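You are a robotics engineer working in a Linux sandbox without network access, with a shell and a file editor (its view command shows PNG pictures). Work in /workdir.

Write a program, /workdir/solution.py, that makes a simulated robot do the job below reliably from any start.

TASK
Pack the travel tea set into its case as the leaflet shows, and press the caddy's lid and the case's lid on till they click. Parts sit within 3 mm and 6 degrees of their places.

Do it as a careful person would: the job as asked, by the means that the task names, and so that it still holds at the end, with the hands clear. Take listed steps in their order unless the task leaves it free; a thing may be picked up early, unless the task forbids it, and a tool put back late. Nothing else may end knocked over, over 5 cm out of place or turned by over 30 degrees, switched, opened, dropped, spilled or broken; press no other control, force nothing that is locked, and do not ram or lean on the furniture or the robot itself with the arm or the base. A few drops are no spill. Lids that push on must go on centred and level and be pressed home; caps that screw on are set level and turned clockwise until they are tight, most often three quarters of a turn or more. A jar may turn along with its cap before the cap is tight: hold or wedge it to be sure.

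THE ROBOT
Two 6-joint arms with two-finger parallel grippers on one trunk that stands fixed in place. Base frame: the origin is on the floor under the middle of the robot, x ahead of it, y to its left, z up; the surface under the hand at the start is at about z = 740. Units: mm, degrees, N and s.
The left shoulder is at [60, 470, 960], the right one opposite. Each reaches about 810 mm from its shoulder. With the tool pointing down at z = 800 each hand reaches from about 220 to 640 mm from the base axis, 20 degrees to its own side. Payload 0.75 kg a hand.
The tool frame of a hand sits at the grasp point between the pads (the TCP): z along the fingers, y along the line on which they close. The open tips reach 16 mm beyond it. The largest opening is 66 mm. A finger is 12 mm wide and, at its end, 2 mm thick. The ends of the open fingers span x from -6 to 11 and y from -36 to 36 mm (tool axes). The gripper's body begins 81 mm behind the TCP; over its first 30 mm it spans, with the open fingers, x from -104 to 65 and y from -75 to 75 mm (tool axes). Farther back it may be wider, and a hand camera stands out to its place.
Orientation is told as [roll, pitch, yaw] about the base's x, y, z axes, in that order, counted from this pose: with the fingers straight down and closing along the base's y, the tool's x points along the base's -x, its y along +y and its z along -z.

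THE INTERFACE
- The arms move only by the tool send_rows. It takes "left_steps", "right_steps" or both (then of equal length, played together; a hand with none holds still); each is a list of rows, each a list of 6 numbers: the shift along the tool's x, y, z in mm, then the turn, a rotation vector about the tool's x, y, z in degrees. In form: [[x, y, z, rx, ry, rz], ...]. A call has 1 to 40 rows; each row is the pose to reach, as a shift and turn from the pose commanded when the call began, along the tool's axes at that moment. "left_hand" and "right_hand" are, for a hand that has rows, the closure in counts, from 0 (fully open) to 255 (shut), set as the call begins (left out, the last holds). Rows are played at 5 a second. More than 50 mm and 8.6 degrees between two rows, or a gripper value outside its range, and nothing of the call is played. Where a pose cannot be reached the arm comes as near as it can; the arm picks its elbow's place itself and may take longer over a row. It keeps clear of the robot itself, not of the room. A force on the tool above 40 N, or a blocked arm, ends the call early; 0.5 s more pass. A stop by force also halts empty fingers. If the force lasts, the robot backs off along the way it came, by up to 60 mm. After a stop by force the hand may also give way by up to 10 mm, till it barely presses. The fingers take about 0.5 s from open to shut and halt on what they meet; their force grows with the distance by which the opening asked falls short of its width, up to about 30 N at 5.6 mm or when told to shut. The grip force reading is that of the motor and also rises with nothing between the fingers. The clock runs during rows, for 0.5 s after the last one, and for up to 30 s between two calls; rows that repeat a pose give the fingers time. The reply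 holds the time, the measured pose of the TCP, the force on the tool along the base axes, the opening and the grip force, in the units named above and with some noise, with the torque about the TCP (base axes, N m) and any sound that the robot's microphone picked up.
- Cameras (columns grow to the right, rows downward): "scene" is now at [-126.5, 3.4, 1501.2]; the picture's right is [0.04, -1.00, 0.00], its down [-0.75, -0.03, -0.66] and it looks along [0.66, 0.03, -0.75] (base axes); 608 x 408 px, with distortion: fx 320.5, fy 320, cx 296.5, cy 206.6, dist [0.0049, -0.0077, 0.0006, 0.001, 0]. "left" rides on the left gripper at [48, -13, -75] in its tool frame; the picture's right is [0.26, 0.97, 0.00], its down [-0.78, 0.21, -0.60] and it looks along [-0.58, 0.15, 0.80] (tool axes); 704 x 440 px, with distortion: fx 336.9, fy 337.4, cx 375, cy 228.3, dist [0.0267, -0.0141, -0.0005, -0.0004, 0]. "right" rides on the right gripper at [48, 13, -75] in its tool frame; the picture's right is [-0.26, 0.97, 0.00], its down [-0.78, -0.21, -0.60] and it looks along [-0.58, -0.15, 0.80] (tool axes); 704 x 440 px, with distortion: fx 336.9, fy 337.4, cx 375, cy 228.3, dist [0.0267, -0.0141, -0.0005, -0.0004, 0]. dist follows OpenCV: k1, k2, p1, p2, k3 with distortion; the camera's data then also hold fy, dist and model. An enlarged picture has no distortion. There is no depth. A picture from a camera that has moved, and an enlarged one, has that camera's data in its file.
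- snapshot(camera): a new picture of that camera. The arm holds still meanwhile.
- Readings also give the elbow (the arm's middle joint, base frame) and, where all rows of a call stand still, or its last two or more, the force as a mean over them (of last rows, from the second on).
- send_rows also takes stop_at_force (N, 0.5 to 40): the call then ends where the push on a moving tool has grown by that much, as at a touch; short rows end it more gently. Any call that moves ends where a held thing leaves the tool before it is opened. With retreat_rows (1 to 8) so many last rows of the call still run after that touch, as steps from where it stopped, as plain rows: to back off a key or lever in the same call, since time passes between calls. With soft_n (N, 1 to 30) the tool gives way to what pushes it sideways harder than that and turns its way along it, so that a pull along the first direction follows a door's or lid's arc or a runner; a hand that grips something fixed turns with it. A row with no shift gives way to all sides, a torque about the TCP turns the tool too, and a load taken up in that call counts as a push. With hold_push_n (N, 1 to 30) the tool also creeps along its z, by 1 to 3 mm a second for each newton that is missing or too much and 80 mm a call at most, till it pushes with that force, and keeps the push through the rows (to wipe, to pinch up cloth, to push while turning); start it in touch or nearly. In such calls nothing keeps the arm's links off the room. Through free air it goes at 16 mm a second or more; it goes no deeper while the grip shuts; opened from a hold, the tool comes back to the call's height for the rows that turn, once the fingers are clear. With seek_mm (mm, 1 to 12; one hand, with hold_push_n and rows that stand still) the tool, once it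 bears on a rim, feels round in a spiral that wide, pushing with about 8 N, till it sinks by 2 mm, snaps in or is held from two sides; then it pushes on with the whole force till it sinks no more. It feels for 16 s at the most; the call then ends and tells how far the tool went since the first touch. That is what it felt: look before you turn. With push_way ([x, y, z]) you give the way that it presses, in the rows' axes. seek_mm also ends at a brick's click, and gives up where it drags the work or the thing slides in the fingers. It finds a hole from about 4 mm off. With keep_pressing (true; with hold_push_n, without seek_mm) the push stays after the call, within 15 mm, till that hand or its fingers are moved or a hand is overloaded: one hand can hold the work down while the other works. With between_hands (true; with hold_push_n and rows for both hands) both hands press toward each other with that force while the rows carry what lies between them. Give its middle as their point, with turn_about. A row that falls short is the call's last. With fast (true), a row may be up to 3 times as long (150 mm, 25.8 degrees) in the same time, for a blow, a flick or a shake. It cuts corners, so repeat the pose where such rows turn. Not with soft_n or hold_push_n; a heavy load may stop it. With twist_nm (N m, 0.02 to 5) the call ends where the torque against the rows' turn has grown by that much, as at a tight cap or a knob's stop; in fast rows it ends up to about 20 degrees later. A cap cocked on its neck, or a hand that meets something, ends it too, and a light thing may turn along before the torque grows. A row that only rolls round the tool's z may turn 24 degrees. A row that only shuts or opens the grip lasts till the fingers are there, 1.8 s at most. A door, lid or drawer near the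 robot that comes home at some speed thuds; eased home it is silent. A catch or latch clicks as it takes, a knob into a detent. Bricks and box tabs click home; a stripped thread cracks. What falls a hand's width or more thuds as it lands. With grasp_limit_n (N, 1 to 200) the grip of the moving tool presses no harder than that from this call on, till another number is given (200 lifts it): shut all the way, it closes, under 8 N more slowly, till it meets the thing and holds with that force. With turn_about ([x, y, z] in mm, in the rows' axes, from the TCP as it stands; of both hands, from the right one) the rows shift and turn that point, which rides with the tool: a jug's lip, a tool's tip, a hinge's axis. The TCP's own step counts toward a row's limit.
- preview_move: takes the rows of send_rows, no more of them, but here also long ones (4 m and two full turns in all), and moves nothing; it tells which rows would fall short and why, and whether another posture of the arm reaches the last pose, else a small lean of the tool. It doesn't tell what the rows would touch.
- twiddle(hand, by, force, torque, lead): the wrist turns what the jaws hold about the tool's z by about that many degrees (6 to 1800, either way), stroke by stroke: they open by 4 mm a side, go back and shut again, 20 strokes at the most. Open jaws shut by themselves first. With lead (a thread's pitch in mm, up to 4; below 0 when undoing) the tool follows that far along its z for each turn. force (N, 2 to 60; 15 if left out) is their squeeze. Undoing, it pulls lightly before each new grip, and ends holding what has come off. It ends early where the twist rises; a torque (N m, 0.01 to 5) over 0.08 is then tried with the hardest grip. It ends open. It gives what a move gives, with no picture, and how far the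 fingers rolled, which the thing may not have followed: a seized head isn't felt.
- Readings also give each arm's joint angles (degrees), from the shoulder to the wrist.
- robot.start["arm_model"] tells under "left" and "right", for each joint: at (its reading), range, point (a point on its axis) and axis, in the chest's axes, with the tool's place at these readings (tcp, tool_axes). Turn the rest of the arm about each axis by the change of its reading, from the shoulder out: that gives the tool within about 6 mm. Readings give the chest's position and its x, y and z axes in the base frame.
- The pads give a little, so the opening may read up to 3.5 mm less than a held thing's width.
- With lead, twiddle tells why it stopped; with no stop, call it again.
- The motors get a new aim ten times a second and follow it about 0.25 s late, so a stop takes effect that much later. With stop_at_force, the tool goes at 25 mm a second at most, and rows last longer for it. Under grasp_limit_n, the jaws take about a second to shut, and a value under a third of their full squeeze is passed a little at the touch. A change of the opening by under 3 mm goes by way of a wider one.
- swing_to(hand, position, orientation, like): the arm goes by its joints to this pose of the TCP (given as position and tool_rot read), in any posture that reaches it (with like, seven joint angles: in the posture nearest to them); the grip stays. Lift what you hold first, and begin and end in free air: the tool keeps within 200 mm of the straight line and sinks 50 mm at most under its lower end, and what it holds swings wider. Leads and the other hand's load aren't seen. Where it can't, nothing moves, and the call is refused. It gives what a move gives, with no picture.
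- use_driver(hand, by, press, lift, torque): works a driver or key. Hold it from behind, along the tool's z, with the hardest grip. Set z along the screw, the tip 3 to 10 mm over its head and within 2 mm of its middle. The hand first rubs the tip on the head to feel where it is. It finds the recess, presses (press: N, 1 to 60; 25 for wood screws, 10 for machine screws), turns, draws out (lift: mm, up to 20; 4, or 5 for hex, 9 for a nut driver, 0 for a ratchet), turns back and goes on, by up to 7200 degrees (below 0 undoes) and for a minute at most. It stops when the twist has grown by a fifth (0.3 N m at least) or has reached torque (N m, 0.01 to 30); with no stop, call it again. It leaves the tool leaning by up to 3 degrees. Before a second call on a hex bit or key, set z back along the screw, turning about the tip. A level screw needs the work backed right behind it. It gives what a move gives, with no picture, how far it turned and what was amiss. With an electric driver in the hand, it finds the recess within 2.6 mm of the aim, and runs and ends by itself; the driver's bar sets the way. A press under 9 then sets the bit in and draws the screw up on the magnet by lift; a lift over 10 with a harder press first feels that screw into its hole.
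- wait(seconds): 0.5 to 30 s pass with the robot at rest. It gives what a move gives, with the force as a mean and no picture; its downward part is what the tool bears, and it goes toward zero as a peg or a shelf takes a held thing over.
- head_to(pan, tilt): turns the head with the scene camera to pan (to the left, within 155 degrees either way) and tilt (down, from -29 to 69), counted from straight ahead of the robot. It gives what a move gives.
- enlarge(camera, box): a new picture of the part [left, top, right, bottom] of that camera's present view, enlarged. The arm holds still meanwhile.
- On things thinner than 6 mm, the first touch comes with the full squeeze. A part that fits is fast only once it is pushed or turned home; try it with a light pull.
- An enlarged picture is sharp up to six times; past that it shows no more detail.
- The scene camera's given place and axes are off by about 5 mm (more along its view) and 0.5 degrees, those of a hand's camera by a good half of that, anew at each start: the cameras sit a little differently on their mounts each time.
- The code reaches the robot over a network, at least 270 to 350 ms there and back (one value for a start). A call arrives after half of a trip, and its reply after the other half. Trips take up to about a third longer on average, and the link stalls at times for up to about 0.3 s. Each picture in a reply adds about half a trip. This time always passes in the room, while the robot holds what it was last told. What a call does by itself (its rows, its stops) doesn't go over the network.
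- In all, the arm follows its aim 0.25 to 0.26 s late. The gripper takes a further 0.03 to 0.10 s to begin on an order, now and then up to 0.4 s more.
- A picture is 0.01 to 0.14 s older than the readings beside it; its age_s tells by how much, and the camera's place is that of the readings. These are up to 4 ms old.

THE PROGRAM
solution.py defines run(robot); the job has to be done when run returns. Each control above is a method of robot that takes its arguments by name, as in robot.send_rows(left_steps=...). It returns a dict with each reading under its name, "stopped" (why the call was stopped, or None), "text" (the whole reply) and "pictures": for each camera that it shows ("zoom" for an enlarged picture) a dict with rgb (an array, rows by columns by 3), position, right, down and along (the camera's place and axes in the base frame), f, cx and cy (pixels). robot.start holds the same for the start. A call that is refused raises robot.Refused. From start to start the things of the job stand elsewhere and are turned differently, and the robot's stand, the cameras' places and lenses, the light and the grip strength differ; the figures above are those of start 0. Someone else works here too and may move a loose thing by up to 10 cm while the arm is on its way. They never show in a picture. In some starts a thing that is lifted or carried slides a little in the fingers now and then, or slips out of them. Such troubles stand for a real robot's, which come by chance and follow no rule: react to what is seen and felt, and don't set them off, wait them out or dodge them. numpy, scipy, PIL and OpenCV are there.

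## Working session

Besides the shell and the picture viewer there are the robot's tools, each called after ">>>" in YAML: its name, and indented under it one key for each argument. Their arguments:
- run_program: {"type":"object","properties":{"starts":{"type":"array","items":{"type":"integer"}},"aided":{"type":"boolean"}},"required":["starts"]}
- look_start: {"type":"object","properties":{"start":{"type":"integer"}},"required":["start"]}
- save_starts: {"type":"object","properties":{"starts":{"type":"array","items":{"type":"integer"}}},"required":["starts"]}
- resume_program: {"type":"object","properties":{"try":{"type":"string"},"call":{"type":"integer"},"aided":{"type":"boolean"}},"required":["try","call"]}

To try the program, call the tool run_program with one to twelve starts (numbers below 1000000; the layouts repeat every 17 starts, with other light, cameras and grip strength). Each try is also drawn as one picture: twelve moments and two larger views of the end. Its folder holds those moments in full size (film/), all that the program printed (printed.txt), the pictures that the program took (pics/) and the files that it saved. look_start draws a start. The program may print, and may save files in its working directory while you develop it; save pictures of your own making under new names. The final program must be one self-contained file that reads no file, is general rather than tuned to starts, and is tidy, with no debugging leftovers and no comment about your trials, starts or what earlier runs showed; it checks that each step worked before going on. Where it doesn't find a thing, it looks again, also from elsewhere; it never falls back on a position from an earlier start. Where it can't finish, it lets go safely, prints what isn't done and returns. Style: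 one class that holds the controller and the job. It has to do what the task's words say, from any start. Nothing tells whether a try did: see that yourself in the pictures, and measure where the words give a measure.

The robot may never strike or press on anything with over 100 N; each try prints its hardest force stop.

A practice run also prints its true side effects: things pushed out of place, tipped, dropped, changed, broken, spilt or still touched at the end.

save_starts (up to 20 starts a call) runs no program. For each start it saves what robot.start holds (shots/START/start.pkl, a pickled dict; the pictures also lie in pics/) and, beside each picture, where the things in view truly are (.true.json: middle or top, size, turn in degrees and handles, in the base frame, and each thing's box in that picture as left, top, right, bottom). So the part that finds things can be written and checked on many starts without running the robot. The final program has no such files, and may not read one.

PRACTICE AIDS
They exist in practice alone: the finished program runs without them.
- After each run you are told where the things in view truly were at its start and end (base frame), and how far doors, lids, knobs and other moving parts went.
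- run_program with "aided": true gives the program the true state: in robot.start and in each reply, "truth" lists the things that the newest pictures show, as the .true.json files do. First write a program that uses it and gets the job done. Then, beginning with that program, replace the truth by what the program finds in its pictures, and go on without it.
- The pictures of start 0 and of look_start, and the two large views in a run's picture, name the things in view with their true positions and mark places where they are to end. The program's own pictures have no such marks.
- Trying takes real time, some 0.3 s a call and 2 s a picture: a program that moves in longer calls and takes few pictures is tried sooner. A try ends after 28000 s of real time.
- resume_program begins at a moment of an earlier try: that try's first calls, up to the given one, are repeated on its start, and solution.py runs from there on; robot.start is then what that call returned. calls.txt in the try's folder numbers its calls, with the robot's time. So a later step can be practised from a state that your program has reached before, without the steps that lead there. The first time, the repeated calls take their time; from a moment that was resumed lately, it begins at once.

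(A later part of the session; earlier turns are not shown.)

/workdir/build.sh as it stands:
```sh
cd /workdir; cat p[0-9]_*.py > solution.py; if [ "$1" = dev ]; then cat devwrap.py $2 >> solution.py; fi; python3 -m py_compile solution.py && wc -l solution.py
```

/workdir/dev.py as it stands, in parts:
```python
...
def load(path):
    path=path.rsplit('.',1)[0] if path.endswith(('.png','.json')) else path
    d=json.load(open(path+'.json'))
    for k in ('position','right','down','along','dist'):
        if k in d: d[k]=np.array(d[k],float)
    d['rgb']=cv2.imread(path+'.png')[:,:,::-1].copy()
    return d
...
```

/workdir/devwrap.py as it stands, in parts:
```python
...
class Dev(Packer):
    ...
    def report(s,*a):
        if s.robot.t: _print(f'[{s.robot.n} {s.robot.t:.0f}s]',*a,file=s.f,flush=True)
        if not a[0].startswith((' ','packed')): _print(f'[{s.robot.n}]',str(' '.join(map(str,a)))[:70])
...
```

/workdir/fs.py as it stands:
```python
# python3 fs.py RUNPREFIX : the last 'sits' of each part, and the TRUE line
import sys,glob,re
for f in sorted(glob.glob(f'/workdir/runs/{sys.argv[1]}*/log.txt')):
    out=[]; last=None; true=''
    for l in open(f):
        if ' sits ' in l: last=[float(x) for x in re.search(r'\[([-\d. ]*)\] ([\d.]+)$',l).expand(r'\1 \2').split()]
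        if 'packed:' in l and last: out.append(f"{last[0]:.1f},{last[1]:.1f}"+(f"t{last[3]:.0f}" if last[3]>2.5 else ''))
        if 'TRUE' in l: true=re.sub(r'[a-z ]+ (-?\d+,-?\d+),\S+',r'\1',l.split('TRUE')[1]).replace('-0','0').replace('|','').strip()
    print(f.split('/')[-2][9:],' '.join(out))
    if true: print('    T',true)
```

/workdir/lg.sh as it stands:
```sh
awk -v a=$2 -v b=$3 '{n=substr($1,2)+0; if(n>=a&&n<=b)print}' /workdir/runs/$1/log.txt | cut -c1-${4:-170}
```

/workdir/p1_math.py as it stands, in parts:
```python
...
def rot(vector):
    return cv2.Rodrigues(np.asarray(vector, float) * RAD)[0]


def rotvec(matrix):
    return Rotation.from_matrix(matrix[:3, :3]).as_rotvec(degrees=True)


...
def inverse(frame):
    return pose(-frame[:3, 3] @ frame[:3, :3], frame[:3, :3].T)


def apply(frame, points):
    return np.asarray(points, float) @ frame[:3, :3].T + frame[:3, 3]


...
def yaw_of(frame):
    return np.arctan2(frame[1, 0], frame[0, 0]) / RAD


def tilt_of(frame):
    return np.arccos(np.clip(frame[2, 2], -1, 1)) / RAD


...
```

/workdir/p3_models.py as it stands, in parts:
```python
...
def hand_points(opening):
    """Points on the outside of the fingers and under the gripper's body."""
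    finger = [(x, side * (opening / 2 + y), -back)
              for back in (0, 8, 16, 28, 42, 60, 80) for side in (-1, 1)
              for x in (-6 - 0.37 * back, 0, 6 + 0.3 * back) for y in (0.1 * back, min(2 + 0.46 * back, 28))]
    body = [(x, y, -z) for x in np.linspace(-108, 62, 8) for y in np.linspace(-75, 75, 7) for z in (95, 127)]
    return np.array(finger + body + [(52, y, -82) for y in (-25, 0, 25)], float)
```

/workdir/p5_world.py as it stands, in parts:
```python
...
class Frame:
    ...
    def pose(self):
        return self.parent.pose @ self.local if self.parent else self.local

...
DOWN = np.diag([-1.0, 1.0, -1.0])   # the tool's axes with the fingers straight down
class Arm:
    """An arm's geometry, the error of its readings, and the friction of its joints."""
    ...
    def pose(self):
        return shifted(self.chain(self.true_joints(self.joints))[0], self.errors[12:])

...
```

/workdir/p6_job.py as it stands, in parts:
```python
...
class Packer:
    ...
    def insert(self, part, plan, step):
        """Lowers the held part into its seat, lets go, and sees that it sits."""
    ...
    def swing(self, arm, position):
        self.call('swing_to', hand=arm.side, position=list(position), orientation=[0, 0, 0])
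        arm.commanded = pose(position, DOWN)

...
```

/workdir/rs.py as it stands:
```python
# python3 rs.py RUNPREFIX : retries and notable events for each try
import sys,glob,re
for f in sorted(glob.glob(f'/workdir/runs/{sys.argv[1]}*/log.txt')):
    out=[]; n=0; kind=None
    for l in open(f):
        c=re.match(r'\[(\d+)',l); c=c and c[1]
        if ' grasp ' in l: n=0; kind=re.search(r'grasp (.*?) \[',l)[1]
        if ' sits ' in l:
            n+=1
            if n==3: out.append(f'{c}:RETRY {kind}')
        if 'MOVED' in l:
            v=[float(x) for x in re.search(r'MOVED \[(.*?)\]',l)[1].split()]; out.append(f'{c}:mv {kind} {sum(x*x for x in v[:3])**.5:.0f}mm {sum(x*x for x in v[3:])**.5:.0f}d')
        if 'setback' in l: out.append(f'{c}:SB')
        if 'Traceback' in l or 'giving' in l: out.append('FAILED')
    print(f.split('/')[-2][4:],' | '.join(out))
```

>>> run_program:
  starts: [55,92,93,94,95,96,97,98,99,200,201,202]
  aided: true

```text
start 55: the program ran to its end; ended at 1196 s after 653 calls; force stops 0; side effects: none; picture: runs/030_start55/film.png
truly, at the start (base frame, mm): fitted travel case middle [511.0, 57.0, 759.0], turned -93.0 degrees; glass pitcher middle [365.0, -103.0, 767.0], turned 14.0 degrees; travel teapot middle [492.0, -362.0, 763.0], turned 55.0 degrees; china strainer middle [341.0, -394.0, 755.0], turned -95.0 degrees; travel teapot lid middle [315.0, 4.0, 754.0], turned 75.0 degrees; travel cup middle [645.0, 35.0, 755.0], turned -42.0 degrees; travel cup middle [576.0, 419.0, 755.0], turned 155.0 degrees; travel cup middle [417.0, 280.0, 755.0], turned 116.0 degrees; travel cup middle [326.0, 334.0, 755.0], turned 161.0 degrees; travel cup middle [528.0, 322.0, 755.0], turned -28.0 degrees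; travel cup middle [419.0, 429.0, 755.0], turned 13.0 degrees; pocket caddy middle [502.0, 238.0, 769.0], turned -165.0 degrees; clay persimmon middle [330.0, 413.0, 755.0], turned 98.0 degrees; bamboo leaf scoop middle [324.0, 116.0, 748.0], turned 123.0 degrees; pocket caddy lid middle [525.0, 519.0, 748.0], turned 65.0 degrees; travel case lid middle [574.0, -189.0, 786.0], turned 176.0 degrees
truly, at the end (base frame, mm): fitted travel case middle [362.0, 9.0, 759.0], turned -91.0 degrees; glass pitcher middle [383.0, 70.0, 775.0], turned 70.0 degrees; travel teapot middle [382.0, 70.0, 790.0], turned 143.0 degrees; china strainer middle [383.0, 70.0, 793.0], turned -21.0 degrees; travel teapot lid middle [383.0, 70.0, 816.0], turned 74.0 degrees; travel case lid middle [362.0, 9.0, 817.0], turned -91.0 degrees
[117] setback: the pitcher hangs askew in the fingers.
[148] setback: the pitcher has slid in the fingers.

start 92: the program ran to its end; ended at 1157 s after 662 calls; force stops 0; side effects: none; picture: runs/030_start92/film.png
truly, at the start (base frame, mm): fitted travel case middle [554.0, 16.0, 759.0], turned -100.0 degrees; glass pitcher middle [465.0, -224.0, 767.0], turned 165.0 degrees; travel teapot middle [369.0, -338.0, 763.0], turned -172.0 degrees; china strainer middle [391.0, -447.0, 755.0], turned -132.0 degrees; travel teapot lid middle [396.0, -109.0, 754.0], turned 154.0 degrees; travel cup middle [321.0, 99.0, 755.0], turned 18.0 degrees; travel cup middle [550.0, 209.0, 755.0], turned 178.0 degrees; travel cup middle [556.0, 303.0, 755.0], turned -170.0 degrees; travel cup middle [544.0, 464.0, 755.0], turned 25.0 degrees; travel cup middle [405.0, 167.0, 755.0], turned 177.0 degrees; travel cup middle [441.0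, 322.0, 755.0], turned 169.0 degrees; pocket caddy middle [300.0, -110.0, 769.0], turned 2.0 degrees; clay persimmon middle [372.0, 445.0, 755.0], turned 113.0 degrees; bamboo leaf scoop middle [344.0, 9.0, 748.0], turned -46.0 degrees; pocket caddy lid middle [628.0, 421.0, 748.0], turned -17.0 degrees; travel case lid middle [616.0, -318.0, 786.0], turned -102.0 degrees
truly, at the end (base frame, mm): fitted travel case middle [369.0, 14.0, 759.0], turned -91.0 degrees; travel teapot middle [390.0, 75.0, 790.0], turned -93.0 degrees; china strainer middle [391.0, 75.0, 793.0], turned -59.0 degrees; travel teapot lid middle [391.0, 74.0, 816.0], turned 166.0 degrees; travel case lid middle [369.0, 14.0, 816.0], turned -91.0 degrees; red tea bar middle [405.0, 695.0, 752.0], turned -3.0 degrees; blue tea bar middle [482.0, 695.0, 752.0], turned 3.0 degrees
[155] setback: the pitcher is not where it was.

start 93: the program ran to its end; ended at 940 s after 521 calls; force stops 0; side effects: none; picture: runs/030_start93/film.png
truly, at the start (base frame, mm): fitted travel case middle [459.0, 82.0, 759.0], turned 87.0 degrees; glass pitcher middle [372.0, -157.0, 767.0], turned 40.0 degrees; travel teapot middle [429.0, -357.0, 763.0], turned -104.0 degrees; china strainer middle [303.0, -277.0, 755.0], turned 105.0 degrees; travel teapot lid middle [275.0, 61.0, 754.0], turned 168.0 degrees; travel cup middle [592.0, 486.0, 755.0], turned -14.0 degrees; travel cup middle [375.0, 559.0, 755.0], turned 22.0 degrees; travel cup middle [508.0, 248.0, 755.0], turned 9.0 degrees; travel cup middle [281.0, -30.0, 755.0], turned 85.0 degrees; travel cup middle [472.0, 337.0, 755.0], turned 26.0 degrees; travel cup middle [300.0, 365.0, 755.0], turned 97.0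 degrees; pocket caddy middle [379.0, 409.0, 769.0], turned 94.0 degrees; clay persimmon middle [385.0, 303.0, 755.0], turned -46.0 degrees; bamboo leaf scoop middle [353.0, 236.0, 748.0], turned 168.0 degrees; pocket caddy lid middle [551.0, 574.0, 748.0], turned -68.0 degrees; travel case lid middle [585.0, -195.0, 786.0], turned -12.0 degrees
truly, at the end (base frame, mm): fitted travel case middle [370.0, 32.0, 759.0], turned 90.0 degrees; travel teapot middle [350.0, -28.0, 790.0], turned -59.0 degrees; china strainer middle [350.0, -28.0, 793.0], turned 131.0 degrees; travel case lid middle [370.0, 32.0, 816.0], turned 89.0 degrees

start 94: the program ran to its end; ended at 1145 s after 654 calls; force stops 0; side effects: none; picture: runs/030_start94/film.png
truly, at the start (base frame, mm): fitted travel case middle [500.0, -68.0, 759.0], turned -92.0 degrees; glass pitcher middle [365.0, -192.0, 767.0], turned -11.0 degrees; travel teapot middle [358.0, -308.0, 763.0], turned -110.0 degrees; china strainer middle [393.0, -465.0, 755.0], turned 145.0 degrees; travel teapot lid middle [367.0, -48.0, 754.0], turned 158.0 degrees; travel cup middle [439.0, 137.0, 755.0], turned 166.0 degrees; travel cup middle [587.0, 182.0, 755.0], turned 123.0 degrees; travel cup middle [588.0, 345.0, 755.0], turned 68.0 degrees; travel cup middle [672.0, -87.0, 755.0], turned -2.0 degrees; travel cup middle [558.0, 472.0, 755.0], turned 143.0 degrees; travel cup middle [468.0, 357.0, 755.0], turned -178.0 degrees; pocket caddy middle [392.0, 253.0, 769.0], turned 56.0 degrees; clay persimmon middle [314.0, 259.0, 755.0], turned -137.0 degrees; bamboo leaf scoop middle [489.0, 231.0, 748.0], turned 9.0 degrees; pocket caddy lid middle [354.0, 130.0, 748.0], turned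 -2.0 degrees; travel case lid middle [605.0, -370.0, 786.0], turned 20.0 degrees
truly, at the end (base frame, mm): fitted travel case middle [361.0, 14.0, 759.0], turned -90.0 degrees; travel case lid middle [361.0, 14.0, 817.0], turned 90.0 degrees; red tea bar middle [405.0, 695.0, 752.0], turned -3.0 degrees; blue tea bar middle [482.0, 695.0, 752.0], turned 3.0 degrees
[472] setback: the caddy slipped out of the fingers.

start 95: the program ran to its end; ended at 1060 s after 603 calls; force stops 0; side effects: none; picture: runs/030_start95/film.png
truly, at the start (base frame, mm): fitted travel case middle [556.0, 7.0, 759.0], turned 94.0 degrees; glass pitcher middle [403.0, -211.0, 767.0], turned 139.0 degrees; travel teapot middle [368.0, -336.0, 763.0], turned -76.0 degrees; china strainer middle [471.0, -478.0, 755.0], turned -151.0 degrees; travel teapot lid middle [381.0, -30.0, 754.0], turned 68.0 degrees; travel cup middle [523.0, 176.0, 755.0], turned -103.0 degrees; travel cup middle [317.0, 123.0, 755.0], turned -92.0 degrees; travel cup middle [394.0, 72.0, 755.0], turned 7.0 degrees; travel cup middle [411.0, 183.0, 755.0], turned 43.0 degrees; travel cup middle [467.0, 297.0, 755.0], turned -162.0 degrees; travel cup middle [447.0, 388.0, 755.0], turned 180.0 degrees; pocket caddy middle [341.0, -115.0, 769.0], turned 119.0 degrees; clay persimmon middle [338.0, 404.0, 755.0], turned 52.0 degrees; bamboo leaf scoop middle [634.0, 202.0, 748.0], turned -96.0 degrees; pocket caddy lid middle [587.0, 353.0, 748.0], turned -152.0 degrees; travel case lid middle [621.0, -335.0, 786.0], turned 7.0 degrees
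truly, at the end (base frame, mm): fitted travel case middle [365.0, 10.0, 759.0], turned 90.0 degrees; glass pitcher middle [344.0, -51.0, 775.0], turned 160.0 degrees; travel teapot middle [345.0, -51.0, 790.0], turned -42.0 degrees; china strainer middle [344.0, -50.0, 793.0], turned -106.0 degrees; travel case lid middle [365.0, 10.0, 816.0], turned 90.0 degrees; red tea bar middle [405.0, 695.0, 752.0], turned -3.0 degrees; blue tea bar middle [482.0, 695.0, 752.0], turned 3.0 degrees

start 96: the program ran to its end; ended at 1157 s after 653 calls; force stops 0; side effects: none; picture: runs/030_start96/film.png
truly, at the start (base frame, mm): fitted travel case middle [492.0, 25.0, 759.0], turned -94.0 degrees; glass pitcher middle [295.0, -78.0, 767.0], turned -85.0 degrees; travel teapot middle [336.0, -315.0, 763.0], turned 28.0 degrees; china strainer middle [474.0, -285.0, 755.0], turned 133.0 degrees; travel teapot lid middle [359.0, -194.0, 754.0], turned -63.0 degrees; travel cup middle [562.0, 190.0, 755.0], turned 23.0 degrees; travel cup middle [500.0, 406.0, 755.0], turned 165.0 degrees; travel cup middle [432.0, 231.0, 755.0], turned 115.0 degrees; travel cup middle [281.0, 159.0, 755.0], turned 14.0 degrees; travel cup middle [316.0, 482.0, 755.0], turned 114.0 degrees; travel cup middle [545.0, 322.0, 755.0], turned -7.0 degrees; pocket caddy middle [339.0, 42.0, 769.0], turned 115.0 degrees; clay persimmon middle [336.0, 279.0, 755.0], turned 48.0 degrees; bamboo leaf scoop middle [352.0, 134.0, 748.0], turned -93.0 degrees; pocket caddy lid middle [377.0, 365.0, 748.0], turned 122.0 degrees; travel case lid middle [619.0, -228.0, 786.0], turned -87.0 degrees
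truly, at the end (base frame, mm): fitted travel case middle [368.0, 12.0, 759.0], turned -90.0 degrees; china strainer middle [388.0, 73.0, 793.0], turned -163.0 degrees; travel teapot lid middle [388.0, 72.0, 816.0], turned -44.0 degrees; travel case lid middle [368.0, 12.0, 816.0], turned -90.0 degrees; red tea bar middle [355.0, 745.0, 752.0], turned -3.0 degrees; blue tea bar middle [432.0, 745.0, 752.0], turned 3.0 degrees
[165] setback: the teapot is not where it was.
[227] setback: the strainer slipped out of the fingers.

start 97: the program ran to its end; ended at 1031 s after 586 calls; force stops 0; side effects: none; picture: runs/030_start97/film.png
truly, at the start (base frame, mm): fitted travel case middle [559.0, 38.0, 759.0], turned 90.0 degrees; glass pitcher middle [345.0, -234.0, 767.0], turned -56.0 degrees; travel teapot middle [404.0, -336.0, 763.0], turned 179.0 degrees; china strainer middle [445.0, -443.0, 755.0], turned -99.0 degrees; travel teapot lid middle [399.0, -99.0, 754.0], turned 43.0 degrees; travel cup middle [398.0, 231.0, 755.0], turned -62.0 degrees; travel cup middle [620.0, 428.0, 755.0], turned 86.0 degrees; travel cup middle [501.0, 292.0, 755.0], turned 111.0 degrees; travel cup middle [412.0, 143.0, 755.0], turned -168.0 degrees; travel cup middle [478.0, 426.0, 755.0], turned -63.0 degrees; travel cup middle [532.0, 202.0, 755.0], turned 92.0 degrees; pocket caddy middle [314.0, 290.0, 769.0], turned -67.0 degrees; clay persimmon middle [359.0, 400.0, 755.0], turned 158.0 degrees; bamboo leaf scoop middle [386.0, 65.0, 748.0], turned -8.0 degrees; pocket caddy lid middle [330.0, 131.0, 748.0], turned -22.0 degrees; travel case lid middle [631.0, -225.0, 786.0], turned -161.0 degrees
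truly, at the end (base frame, mm): fitted travel case middle [365.0, 10.0, 759.0], turned 91.0 degrees; glass pitcher middle [346.0, -51.0, 775.0], turned -39.0 degrees; travel teapot middle [345.0, -51.0, 790.0], turned -153.0 degrees; china strainer middle [345.0, -51.0, 793.0], turned -53.0 degrees; travel case lid middle [365.0, 10.0, 816.0], turned -90.0 degrees; red tea bar middle [405.0, 695.0, 752.0], turned -3.0 degrees; blue tea bar middle [482.0, 695.0, 752.0], turned 3.0 degrees

start 98: the program ran to its end; ended at 1007 s after 609 calls; force stops 0; side effects: none; picture: runs/030_start98/film.png
truly, at the start (base frame, mm): fitted travel case middle [558.0, 63.0, 759.0], turned 100.0 degrees; glass pitcher middle [431.0, -369.0, 767.0], turned 78.0 degrees; travel teapot middle [331.0, -9.0, 763.0], turned -89.0 degrees; china strainer middle [334.0, -376.0, 755.0], turned 175.0 degrees; travel teapot lid middle [352.0, 110.0, 754.0], turned 49.0 degrees; travel cup middle [550.0, 244.0, 755.0], turned -103.0 degrees; travel cup middle [402.0, 429.0, 755.0], turned -2.0 degrees; travel cup middle [546.0, 575.0, 755.0], turned -61.0 degrees; travel cup middle [573.0, 354.0, 755.0], turned -122.0 degrees; travel cup middle [414.0, 299.0, 755.0], turned 166.0 degrees; travel cup middle [510.0, 476.0, 755.0], turned -76.0 degrees; pocket caddy middle [606.0, 441.0, 769.0], turned 161.0 degrees; clay persimmon middle [404.0, 193.0, 755.0], turned 176.0 degrees; bamboo leaf scoop middle [383.0, -110.0, 748.0], turned -81.0 degrees; pocket caddy lid middle [338.0, 256.0, 748.0], turned 1.0 degrees; travel case lid middle [619.0, -267.0, 786.0], turned -118.0 degrees
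truly, at the end (base frame, mm): fitted travel case middle [367.0, 11.0, 759.0], turned 90.0 degrees; china strainer middle [345.0, -49.0, 793.0], turned -152.0 degrees; travel case lid middle [367.0, 11.0, 817.0], turned -90.0 degrees
[148] setback: the teapot slipped out of the fingers.

start 99: the program ran to its end; ended at 1317 s after 775 calls; force stops 0; side effects: none; picture: runs/030_start99/film.png
truly, at the start (base frame, mm): fitted travel case middle [567.0, 12.0, 759.0], turned -167.0 degrees; glass pitcher middle [299.0, -49.0, 767.0], turned -104.0 degrees; travel teapot middle [337.0, -199.0, 763.0], turned -137.0 degrees; china strainer middle [376.0, -343.0, 755.0], turned -124.0 degrees; travel teapot lid middle [291.0, 66.0, 754.0], turned -107.0 degrees; travel cup middle [285.0, 317.0, 755.0], turned 13.0 degrees; travel cup middle [409.0, 172.0, 755.0], turned -73.0 degrees; travel cup middle [544.0, 348.0, 755.0], turned 57.0 degrees; travel cup middle [412.0, 346.0, 755.0], turned 125.0 degrees; travel cup middle [546.0, 450.0, 755.0], turned 110.0 degrees; travel cup middle [452.0, 526.0, 755.0], turned -86.0 degrees; pocket caddy middle [554.0, 163.0, 769.0], turned -25.0 degrees; clay persimmon middle [366.0, 493.0, 755.0], turned -69.0 degrees; bamboo leaf scoop middle [304.0, 229.0, 748.0], turned -32.0 degrees; pocket caddy lid middle [282.0, 440.0, 748.0], turned 70.0 degrees; travel case lid middle [558.0, -183.0, 786.0], turned -173.0 degrees
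truly, at the end (base frame, mm): fitted travel case middle [370.0, 7.0, 759.0], turned -90.0 degrees; glass pitcher middle [390.0, 69.0, 775.0], turned -46.0 degrees; travel teapot middle [390.0, 69.0, 790.0], turned -74.0 degrees; travel teapot lid middle [390.0, 68.0, 816.0], turned -93.0 degrees; travel cup middle [402.0, -65.0, 769.0], turned 31.0 degrees; travel cup middle [404.0, -5.0, 769.0], turned -112.0 degrees; travel cup middle [403.0, -64.0, 779.0], turned 14.0 degrees; travel cup middle [404.0, -5.0, 779.0], turned 82.0 degrees; travel cup middle [404.0, -6.0, 789.0], turned 51.0 degrees; travel cup middle [404.0, -65.0, 789.0], turned -159.0 degrees; pocket caddy middle [340.0, -66.0, 777.0], turned -23.0 degrees; clay persimmon middle [366.0, 493.0, 755.0], turned -69.0 degrees; bamboo leaf scoop middle [304.0, 229.0, 748.0], turned -32.0 degrees; pocket caddy lid middle [326.0, 375.0, 748.0], turned 68.0 degrees; travel case lid middle [558.0, -183.0, 786.0], turned -173.0 degrees
[462] setback: the left arm fell short.
[498] setback: the left arm fell short.
[534] setback: the left arm fell short.
[567] setback: the left arm fell short.
[601] setback: the left arm fell short.
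[633] setback: the left arm fell short.
[667] setback: the left arm fell short.
[698] setback: the left arm fell short.
[730] setback: the left arm fell short.
[763] setback: the left arm fell short.
[763] giving up: the left arm fell short. Not done: caddy lid, scoop, persim

start 200: the program ran to its end; ended at 998 s after 581 calls; force stops 0; side effects: none; picture: runs/030_start200/film.png
truly, at the start (base frame, mm): fitted travel case middle [558.0, 63.0, 759.0], turned 100.0 degrees; glass pitcher middle [431.0, -369.0, 767.0], turned 78.0 degrees; travel teapot middle [331.0, -9.0, 763.0], turned -89.0 degrees; china strainer middle [334.0, -376.0, 755.0], turned 175.0 degrees; travel teapot lid middle [352.0, 110.0, 754.0], turned 49.0 degrees; travel cup middle [550.0, 244.0, 755.0], turned -103.0 degrees; travel cup middle [402.0, 429.0, 755.0], turned -2.0 degrees; travel cup middle [546.0, 575.0, 755.0], turned -61.0 degrees; travel cup middle [573.0, 354.0, 755.0], turned -122.0 degrees; travel cup middle [414.0, 299.0, 755.0], turned 166.0 degrees; travel cup middle [510.0, 476.0, 755.0], turned -76.0 degrees; pocket caddy middle [606.0, 441.0, 769.0], turned 161.0 degrees; clay persimmon middle [404.0, 193.0, 755.0], turned 176.0 degrees; bamboo leaf scoop middle [383.0, -110.0, 748.0], turned -81.0 degrees; pocket caddy lid middle [338.0, 256.0, 748.0], turned 1.0 degrees; travel case lid middle [619.0, -267.0, 786.0], turned -118.0 degrees
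truly, at the end (base frame, mm): fitted travel case middle [366.0, 11.0, 759.0], turned 90.0 degrees; travel case lid middle [366.0, 11.0, 817.0], turned -90.0 degrees
[45] setback: the teapot lid is not where it was.
[303] setback: the cup slipped out of the fingers.
[326] setback: the cup slipped out of the fingers.

start 201: the program ran to its end; ended at 1084 s after 598 calls; force stops 0; side effects: none; picture: runs/030_start201/film.png
truly, at the start (base frame, mm): fitted travel case middle [567.0, 12.0, 759.0], turned -167.0 degrees; glass pitcher middle [299.0, -49.0, 767.0], turned -104.0 degrees; travel teapot middle [336.0, -200.0, 763.0], turned -137.0 degrees; china strainer middle [376.0, -343.0, 755.0], turned -124.0 degrees; travel teapot lid middle [291.0, 66.0, 754.0], turned -107.0 degrees; travel cup middle [286.0, 317.0, 755.0], turned 13.0 degrees; travel cup middle [409.0, 172.0, 755.0], turned -73.0 degrees; travel cup middle [544.0, 348.0, 755.0], turned 57.0 degrees; travel cup middle [412.0, 346.0, 755.0], turned 125.0 degrees; travel cup middle [546.0, 450.0, 755.0], turned 110.0 degrees; travel cup middle [452.0, 526.0, 755.0], turned -86.0 degrees; pocket caddy middle [555.0, 163.0, 769.0], turned -25.0 degrees; clay persimmon middle [366.0, 493.0, 755.0], turned -69.0 degrees; bamboo leaf scoop middle [304.0, 229.0, 748.0], turned -32.0 degrees; pocket caddy lid middle [282.0, 439.0, 748.0], turned 70.0 degrees; travel case lid middle [558.0, -183.0, 786.0], turned -173.0 degrees
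truly, at the end (base frame, mm): fitted travel case middle [369.0, 13.0, 759.0], turned -90.0 degrees; travel teapot middle [389.0, 74.0, 790.0], turned -80.0 degrees; china strainer middle [389.0, 74.0, 793.0], turned -64.0 degrees; travel case lid middle [369.0, 13.0, 816.0], turned -90.0 degrees

start 202: the program ran to its end; ended at 1042 s after 601 calls; force stops 0; side effects: none; picture: runs/030_start202/film.png
truly, at the start (base frame, mm): fitted travel case middle [552.0, -26.0, 759.0], turned -92.0 degrees; glass pitcher middle [327.0, -133.0, 767.0], turned 100.0 degrees; travel teapot middle [550.0, -461.0, 763.0], turned 166.0 degrees; china strainer middle [364.0, -322.0, 755.0], turned 4.0 degrees; travel teapot lid middle [373.0, -22.0, 754.0], turned 121.0 degrees; travel cup middle [392.0, 89.0, 755.0], turned -116.0 degrees; travel cup middle [608.0, 235.0, 755.0], turned -86.0 degrees; travel cup middle [525.0, 330.0, 755.0], turned -10.0 degrees; travel cup middle [500.0, 159.0, 755.0], turned -159.0 degrees; travel cup middle [330.0, 379.0, 755.0], turned 34.0 degrees; travel cup middle [429.0, 442.0, 755.0], turned 22.0 degrees; pocket caddy middle [442.0, 245.0, 769.0], turned 161.0 degrees; clay persimmon middle [310.0, 83.0, 755.0], turned 84.0 degrees; bamboo leaf scoop middle [308.0, 231.0, 748.0], turned -102.0 degrees; pocket caddy lid middle [533.0, 236.0, 748.0], turned -171.0 degrees; travel case lid middle [564.0, -285.0, 786.0], turned 9.0 degrees
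truly, at the end (base frame, mm): fitted travel case middle [364.0, 36.0, 759.0], turned -90.0 degrees; travel teapot middle [384.0, 98.0, 790.0], turned -104.0 degrees; china strainer middle [383.0, 97.0, 793.0], turned 91.0 degrees; travel case lid middle [364.0, 36.0, 817.0], turned 90.0 degrees; red tea bar middle [405.0, 695.0, 752.0], turned -3.0 degrees; blue tea bar middle [482.0, 695.0, 752.0], turned 3.0 degrees
```

```bash
cd /workdir; python3 rs.py 030; python3 fs.py 030 | grep -v "^    T" | cut -c1-170; python3 slips.py 030; bash lg.sh 030_start99 452 500 200
```

```text
start200 45:SB | 282:mv cup 4mm 0d | 303:SB | 326:SB
start201 83:mv cup 3mm 1d | 437:RETRY caddy
start202 
start55 117:SB | 148:mv pitcher 12mm 3d | 148:SB | 302:mv cup 3mm 4d
start92 155:SB | 304:RETRY teapot lid | 482:RETRY cup
start93 
start94 64:mv pitcher 13mm 3d | 330:mv cup 3mm 2d | 340:RETRY cup | 472:SB
start95 110:mv cup 3mm 1d
start96 165:SB | 227:SB | 515:mv caddy lid 9mm 2d
start97 
start98 148:SB
start99 462:SB | 498:SB | 534:SB | 567:SB | 601:SB | 633:SB | 667:SB | 698:SB | 730:SB | 763:SB | FAILED | FAILED
200 -0.0,-1.0 0.1,-0.2 -0.1,-0.2 0.0,-1.6 0.7,-0.8 -0.1,-0.8 0.8,-1.3 -0.3,-1.4 0.1,-0.7 -0.4,-0.4 -1.0,0.1 -0.6,-0.1 -0.1,0.7 -0.1,-0.6 0.3,0.6
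201 -0.5,0.2 0.7,0.7 -1.0,-0.1 0.2,-0.7 -0.2,1.0 -0.2,1.1 -0.0,-0.1 -0.4,0.7 -0.7,0.0 -0.4,0.9 -1.4,0.2 -0.5,0.6 0.2,0.1 0.4,-0.6 -0.4,-0.4
202 -0.2,0.9 -0.5,0.6 -1.2,1.4 -0.3,0.1 0.5,-0.9 0.4,0.3 0.3,-0.2 0.2,-0.5 0.6,-0.5 0.3,-0.7 -0.5,-0.1 0.4,-0.8 0.7,0.1 -0.1,0.3 -0.4,-0.1
55 -0.3,1.0 -1.0,-0.6 -0.8,0.5 -0.3,1.0 -0.4,-0.7 -0.2,0.0 0.0,-1.3 0.3,-0.1 -0.8,-0.5 -0.1,0.2 -0.1,-0.3 0.1,-0.5 -0.2,-0.5 0.0,-0.8 -1.0,-1.1
92 -1.4,0.3 -1.2,-0.2 -1.0,1.0 0.0,1.0 0.4,-0.9 -0.6,-0.1 -0.3,-1.7 -0.1,-0.1 -0.9,-1.4 -0.4,-0.3 -0.9,0.3 0.6,-0.5 -0.1,-0.6 0.6,-0.3 0.1,-0.0
93 -0.5,-0.3 0.5,0.2 0.5,1.3 1.0,-0.3 -0.1,-0.2 -0.3,0.5 -0.7,0.5 -0.2,0.2 -0.3,0.0 -0.3,0.6 -0.7,-0.3 0.7,-0.6 -0.1,-0.0 -0.5,0.2 -0.5,-0.4
94 -0.6,-0.1 -0.5,-0.6 -1.7,-0.2 -1.0,0.1 -0.0,0.2 -0.7,0.0 0.6,-0.6 -0.3,-0.1 -0.2,-0.0 -0.8,0.7 -0.9,0.3 -0.1,0.1 0.4,-0.5 0.3,0.4 0.7,0.6
95 1.1,0.1 0.7,-0.4 0.7,0.4 0.4,0.1 -0.0,-0.6 -0.3,-0.7 0.4,-1.3 -0.1,-0.6 0.4,-1.1 -0.2,-0.5 0.1,1.1 -0.4,-0.5 -0.4,-0.2 -0.7,-0.2 -0.6,-0.6
96 0.1,0.4 -0.0,-0.7 0.0,0.8 0.3,-0.1 1.3,0.7 -0.0,0.2 0.5,0.2 0.0,0.9 -0.2,-0.0 -0.2,2.1 -0.6,0.4 -0.2,0.1 -0.0,0.3 -0.3,0.4 -0.2,-0.1
97 0.3,-0.6 2.2,-0.2 0.2,-0.1 0.6,1.2 -0.3,0.1 0.1,0.0 -0.5,-0.7 1.0,-0.1 0.1,-0.3 1.0,-0.3 -0.9,-0.1 0.2,-1.3 0.7,-0.6 -0.9,0.2 0.3,-0.8
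98 0.2,-0.6 0.2,0.5 -0.9,1.0 0.1,-0.7 -0.6,1.2 0.9,-0.0 0.1,0.2 -0.3,0.1t4 0.0,0.4 -0.2,0.5 0.0,0.0 1.1,-0.8 0.3,0.5 0.2,-0.8 0.5,0.0
99 -0.6,0.4 0.2,0.6 0.1,-0.0 0.4,-0.6 0.3,0.3 -1.1,-0.4 0.5,-0.2 -0.6,-0.1 0.7,-0.9 -0.0,-0.7 -0.9,-0.5
030_start20 303 cup pick#12 calls+3 t+6.6 moved [ -47. -168.   40.] from [407. 426. 778.] row 16 / 31  -> [365. 302. 755.] tilt 0
030_start20 326 cup pick#13 calls+1 t+2.4 moved [ 0.  0. 26.] from [366. 296. 776.] row 5  / 5  -> [372. 302. 755.] tilt 0
030_start94 472 caddy pick#17 calls+3 t+5.6 moved [-54. -66.  43.] from [394. 256. 790.] row 10 / 33  -> [376. 237. 769.] tilt 0
030_start96 227 strainer pick#9 calls+3 t+5.2 moved [ 2. 63. 30.] from [ 462. -256.  780.] row 9  / 37  -> [ 448. -242.  755.] tilt 0
030_start98 148 teapot pick#6 calls+3 t+4.9 moved [-60.  15.  48.] from [ 455. -152.  792.] row 9  / 21  -> [ 438. -136.  763.] tilt 0
[452 804s]     see caddy lid 0.70/178 [-3.4 0.7 -0.2] t0/0
[459 816s]    width 43.8
[461 817s]     see caddy lid 0.70/155 [-3.  1.2 -0.1] t1/0
[462 822s]   SHORT row 13 (row 13: the arm would meet the robot's body; short by 5.0 mm and 0.0 degrees)
[462 822s] setback: the left arm fell short.
[464 826s]     see caddy lid 0.72/154 [-3.4 1.3 -0.1] t1/1
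[467 832s]   lower 10.0 [ 5.8 -4.4  2.8 -0.6 -0.7  0.1]
[468 834s]   lower -0.5 [ 5.1 -4.   2.1 -0.5 -0.6 -0. ]
[472 838s]     see caddy lid 0.70/182 [-4.9 2.1 -0.2] t0/0
[481 843s]     identify 5 lost [] case 0.76/246 [-3.9 1.1 -0.6] t0/0 | scoop 0.81/166 [-4.3 1.  0.4] t0/0
[481 843s]   grasp caddy lid [282. 437.] left lean 5 cost 23
[483 854s]     see caddy lid 0.70/182 [-4.6 2. -0.2] t0/0
[485 856s]     see caddy lid 0.70/178 [-4.9 2.2 -0.3] t0/0
[495 872s]    width 44.9
[497 874s]     see caddy lid 0.71/165 [-4.4 2.  0.3] t1/0
[498 879s]   SHORT row 15 (row 15: the arm would meet the robot's body; short by 11.0 mm and 0.0 degrees)
[498 879s] setback: the left arm fell short.
[500 884s]     see caddy lid 0.73/164 [-4.7 1.6 -0.2] t1/1
```

```bash
cd /workdir && cat > /tmp/a.py <<'E'
import sys; sys.path.insert(0,'/workdir')
from lib import *
np.set_printoptions(precision=0)
H=hand_points(44)
for f in sorted(glob.glob('runs/0[23]*/calls.pkl')):
    C=pickle.load(open(f,'rb')); k=0
    for n,name,a,r,arms in C:
        for key in r:
            if 'reach' in key and name=='send_rows' and k<3:
                k+=1; s='left' if 'left_steps' in a else 'right'; cmd=arms[s=='right'][0]; row=int(r[key].split()[1]); v=np.array(a[s+'_steps'][row-1]); T=cmd@pose(v[:3],rot(v[3:]))
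                P=apply(T@Arm.TIPS,H); e=np.array(a[s+'_steps'][-1]); E=cmd@pose(e[:3],rot(e[3:]))
                print(f[5:16],n,s,arms[s=='right'][1],r[key].split(':')[1][:34],'| from',cmd[:3,3],'at',T[:3,3],'to',E[:3,3],'yaw',round(yaw_of(T@pose(rotation=DOWN))),'tilt',round(180-tilt_of(T)),'minx',P[P[:,0].argmin()])
E
python3 /tmp/a.py; python3 -c "
import pickle; s=pickle.load(open('/workdir/shots/0/start.pkl','rb')); print(s['arm_model']['left']); print([k for k in s])"
```

```text
021_start18 501 left None  the arm would meet the robot's bo | from [364. 271. 814.] at [223. 219. 798.] to [201. 210. 800.] yaw -39 tilt 9 minx [112. 213. 898.]
029_start88 384 right teapot  joint 6 at its end (1 is at the s | from [ 422. -278.  822.] at [ 422. -299.  907.] to [ 420. -318.  883.] yaw -112 tilt 47 minx [ 266. -335.  964.]
029_start88 390 right teapot  the arm would meet the robot's bo | from [ -29.    2. 1009.] at [-31.  -1. 840.] to [-33.  -6. 543.] yaw 177 tilt 3 minx [-141.  -75.  945.]
029_start88 395 right teapot  the arm would meet the robot's bo | from [ -29.    2. 1009.] at [-24.   6. 869.] to [-22. -18. 519.] yaw 176 tilt 1 minx [-134.  -63.  978.]
030_start99 462 left caddy lid  the arm would meet the robot's bo | from [290. 434. 790.] at [226. 277. 806.] to [277. -25. 818.] yaw -68 tilt 6 minx [124. 316. 908.]
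030_start99 498 left caddy lid  the arm would meet the robot's bo | from [296. 431. 790.] at [225. 244. 807.] to [282. -29. 839.] yaw -53 tilt 6 minx [116. 259. 907.]
030_start99 534 left caddy lid  the arm would meet the robot's bo | from [303. 426. 791.] at [205. 275. 807.] to [271.  -6. 818.] yaw 18 tilt 6 minx [109. 325. 910.]
{'at': [52.23, 18.89, 0.0, 76.92, -0.01, 85.06, 52.17], 'range': [[-175.0, 175.0], [-104.0, 70.0], [0.0, 0.0], [2.0, 178.0], [-175.0, 175.0], [-105.0, 126.0], [-175.0, 175.0]], 'point': [[60.0, 470.0, -48.0], [60.0, 470.0, 0.0], [60.0, 470.0, 0.0], [154.0, 348.7, 264.6], [275.9, 191.4, 244.3], [336.8, 112.7, 234.1], [335.8, 114.0, 129.4]], 'axis': [[0.0, 0.0, -1.0], [0.7905, 0.6124, 0.0], [0.0, 0.0, 0.0], [0.7905, 0.6124, 0.0], [-0.6093, 0.7864, 0.1014], [0.7905, 0.6124, 0.0001], [0.0093, -0.0122, 0.9999]], 'slides': [False, False, False, False, False, False, False], 'tcp': [335.0, 115.2, 34.4], 'tool_axes': [[-1.0, 0.0003, 0.0085], [0.0004, 0.9999, 0.0122], [-0.0085, 0.0122, -0.9999]]}
['stopped', 'text', 'time', 'left_position', 'left_tool_rot', 'left_wrist_force', 'left_ft_torque', 'left_gripper_width', 'left_gripper_force', 'left_joint angles', 'left_elbow', 'right_position', 'right_tool_rot', 'right_wrist_force', 'right_ft_torque', 'right_gripper_width', 'right_gripper_force', 'right_joint angles', 'right_elbow', 'chest position', 'chest axes', 'head pan, tilt', 'pictures', 'arm_model']
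```

```bash
cd /workdir && cat > x3.py <<'E'

def _run(s):
    import re
    for arm in s.arms: s.swing(arm, s.PARKING*[1,arm.sign,1])
    arm=s.arms[0]; shown=0
    for y in (0,250,470,600):
      for yaw,lean in ((-60,0),(-20,0),(30,0),(-110,0),(-60,20)):
        out=[]
        for z in (760,790,810,830,850,870):
            xs=np.arange(300,140,-5); R=rot(Z*(yaw+(y>300)*60))@rot(-Y*lean)@DOWN
            steps=[inverse(arm.commanded)@pose((x,y,z),R) for x in xs]
            r=s.robot.preview_move(left_steps=[np.r_[t[:3,3],rotvec(t)].tolist() for t in steps])
            if shown<1: s.report('  TEXT',r['text'][:700]); shown+=1
            m=re.search(r'rows? (\d+)[^;\n]*?(body|joint \d|far|reach)',r['text']); out.append(f'{z}:{xs[int(m[1])-1]}{m[2][0]}' if m else f'{z}:-')
        s.report('  y',y,'yaw',yaw+(y>300)*60,'lean',lean,' '.join(out))
Dev.run=_run
E
bash build.sh dev x3.py
```

```text
1762 solution.py
```

>>> run_program:
  starts: [99]
  aided: true

```text
start 99: the program ran to its end; ended at 44 s after 122 calls; force stops 0; side effects: none; picture: runs/031_start99/film.png
truly, at the start (base frame, mm): fitted travel case middle [567.0, 12.0, 759.0], turned -167.0 degrees; glass pitcher middle [299.0, -49.0, 767.0], turned -104.0 degrees; travel teapot middle [337.0, -199.0, 763.0], turned -137.0 degrees; china strainer middle [376.0, -343.0, 755.0], turned -124.0 degrees; travel teapot lid middle [291.0, 66.0, 754.0], turned -107.0 degrees; travel cup middle [285.0, 317.0, 755.0], turned 13.0 degrees; travel cup middle [409.0, 172.0, 755.0], turned -73.0 degrees; travel cup middle [544.0, 348.0, 755.0], turned 57.0 degrees; travel cup middle [412.0, 346.0, 755.0], turned 125.0 degrees; travel cup middle [546.0, 450.0, 755.0],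 turned 110.0 degrees; travel cup middle [452.0, 526.0, 755.0], turned -86.0 degrees; pocket caddy middle [554.0, 163.0, 769.0], turned -25.0 degrees; clay persimmon middle [366.0, 493.0, 755.0], turned -69.0 degrees; bamboo leaf scoop middle [304.0, 229.0, 748.0], turned -32.0 degrees; pocket caddy lid middle [282.0, 440.0, 748.0], turned 70.0 degrees; travel case lid middle [558.0, -183.0, 786.0], turned -173.0 degrees
truly, at the end (base frame, mm): fitted travel case middle [567.0, 12.0, 759.0], turned -167.0 degrees; glass pitcher middle [299.0, -49.0, 767.0], turned -104.0 degrees; travel teapot middle [337.0, -199.0, 763.0], turned -137.0 degrees; china strainer middle [376.0, -343.0, 755.0], turned -124.0 degrees; travel teapot lid middle [291.0, 66.0, 754.0], turned -107.0 degrees; travel cup middle [285.0, 317.0, 755.0], turned 13.0 degrees; travel cup middle [409.0, 172.0, 755.0], turned -73.0 degrees; travel cup middle [544.0, 348.0, 755.0], turned 57.0 degrees; travel cup middle [412.0, 346.0, 755.0], turned 125.0 degrees; travel cup middle [546.0, 450.0, 755.0], turned 110.0 degrees; travel cup middle [452.0, 526.0, 755.0], turned -86.0 degrees; pocket caddy middle [554.0, 163.0, 769.0], turned -25.0 degrees; clay persimmon middle [366.0, 493.0, 755.0], turned -69.0 degrees; bamboo leaf scoop middle [304.0, 229.0, 748.0], turned -32.0 degrees; pocket caddy lid middle [282.0, 440.0, 748.0], turned 70.0 degrees; travel case lid middle [558.0, -183.0, 786.0], turned -173.0 degrees
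```

```bash
cd /workdir && cut -c1-700 runs/031_start99/log.txt | grep -v SHORT | head -40
```

```text
[3 4s]   TEXT left hand would fall short: row 12, 13, 14, 15, 16, 17, 18, 19, 20, 21, 22, 23, 24, 25, 26, 27, 28, 29, 30, 31, 32 (row 12: the arm would meet the robot's body; short by 5.0 mm and 0.0 degrees; no clear posture reaches the last pose from here)
[8 4s]   y 0 yaw -60 lean 0 760:245b 790:235b 810:225b 830:215b 850:210b 870:-
[14 4s]   y 0 yaw -20 lean 0 760:230b 790:215b 810:205b 830:200b 850:195b 870:-
[20 4s]   y 0 yaw 30 lean 0 760:225b 790:225b 810:215b 830:205b 850:200b 870:-
[26 4s]   y 0 yaw -110 lean 0 760:250b 790:235b 810:225b 830:215b 850:205b 870:-
[32 4s]   y 0 yaw -60 lean 20 760:260b 790:245b 810:235b 830:220b 850:205b 870:-
[38 4s]   y 250 yaw -60 lean 0 760:245b 790:235b 810:225b 830:215b 850:210b 870:-
[44 4s]   y 250 yaw -20 lean 0 760:230b 790:215b 810:205b 830:200b 850:195b 870:-
[50 4s]   y 250 yaw 30 lean 0 760:225b 790:225b 810:215b 830:205b 850:200b 870:-
[56 4s]   y 250 yaw -110 lean 0 760:250b 790:235b 810:225b 830:215b 850:205b 870:-
[62 4s]   y 250 yaw -60 lean 20 760:260b 790:245b 810:235b 830:220b 850:205b 870:-
[68 4s]   y 470 yaw 0 lean 0 760:230b 790:225b 810:215b 830:200b 850:185b 870:175b
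[74 4s]   y 470 yaw 40 lean 0 760:230b 790:230b 810:225b 830:220b 850:215b 870:205b
[80 4s]   y 470 yaw 90 lean 0 760:245b 790:240b 810:235b 830:225b 850:220b 870:210b
[86 4s]   y 470 yaw -50 lean 0 760:240b 790:235b 810:225b 830:225b 850:215b 870:205b
[92 4s]   y 470 yaw 0 lean 20 760:260b 790:250b 810:250b 830:245b 850:230b 870:210b
[98 4s]   y 600 yaw 0 lean 0 760:230b 790:200b 810:190b 830:185b 850:180b 870:145b
[104 4s]   y 600 yaw 40 lean 0 760:210b 790:180b 810:165b 830:160b 850:160b 870:-
[110 4s]   y 600 yaw 90 lean 0 760:245b 790:230b 810:225b 830:215b 850:210b 870:-
[116 4s]   y 600 yaw -50 lean 0 760:240b 790:235b 810:225b 830:215b 850:205b 870:145b
[122 4s]   y 600 yaw 0 lean 20 760:260b 790:215b 810:200b 830:190b 850:185b 870:165b
[122 4s]   end
```

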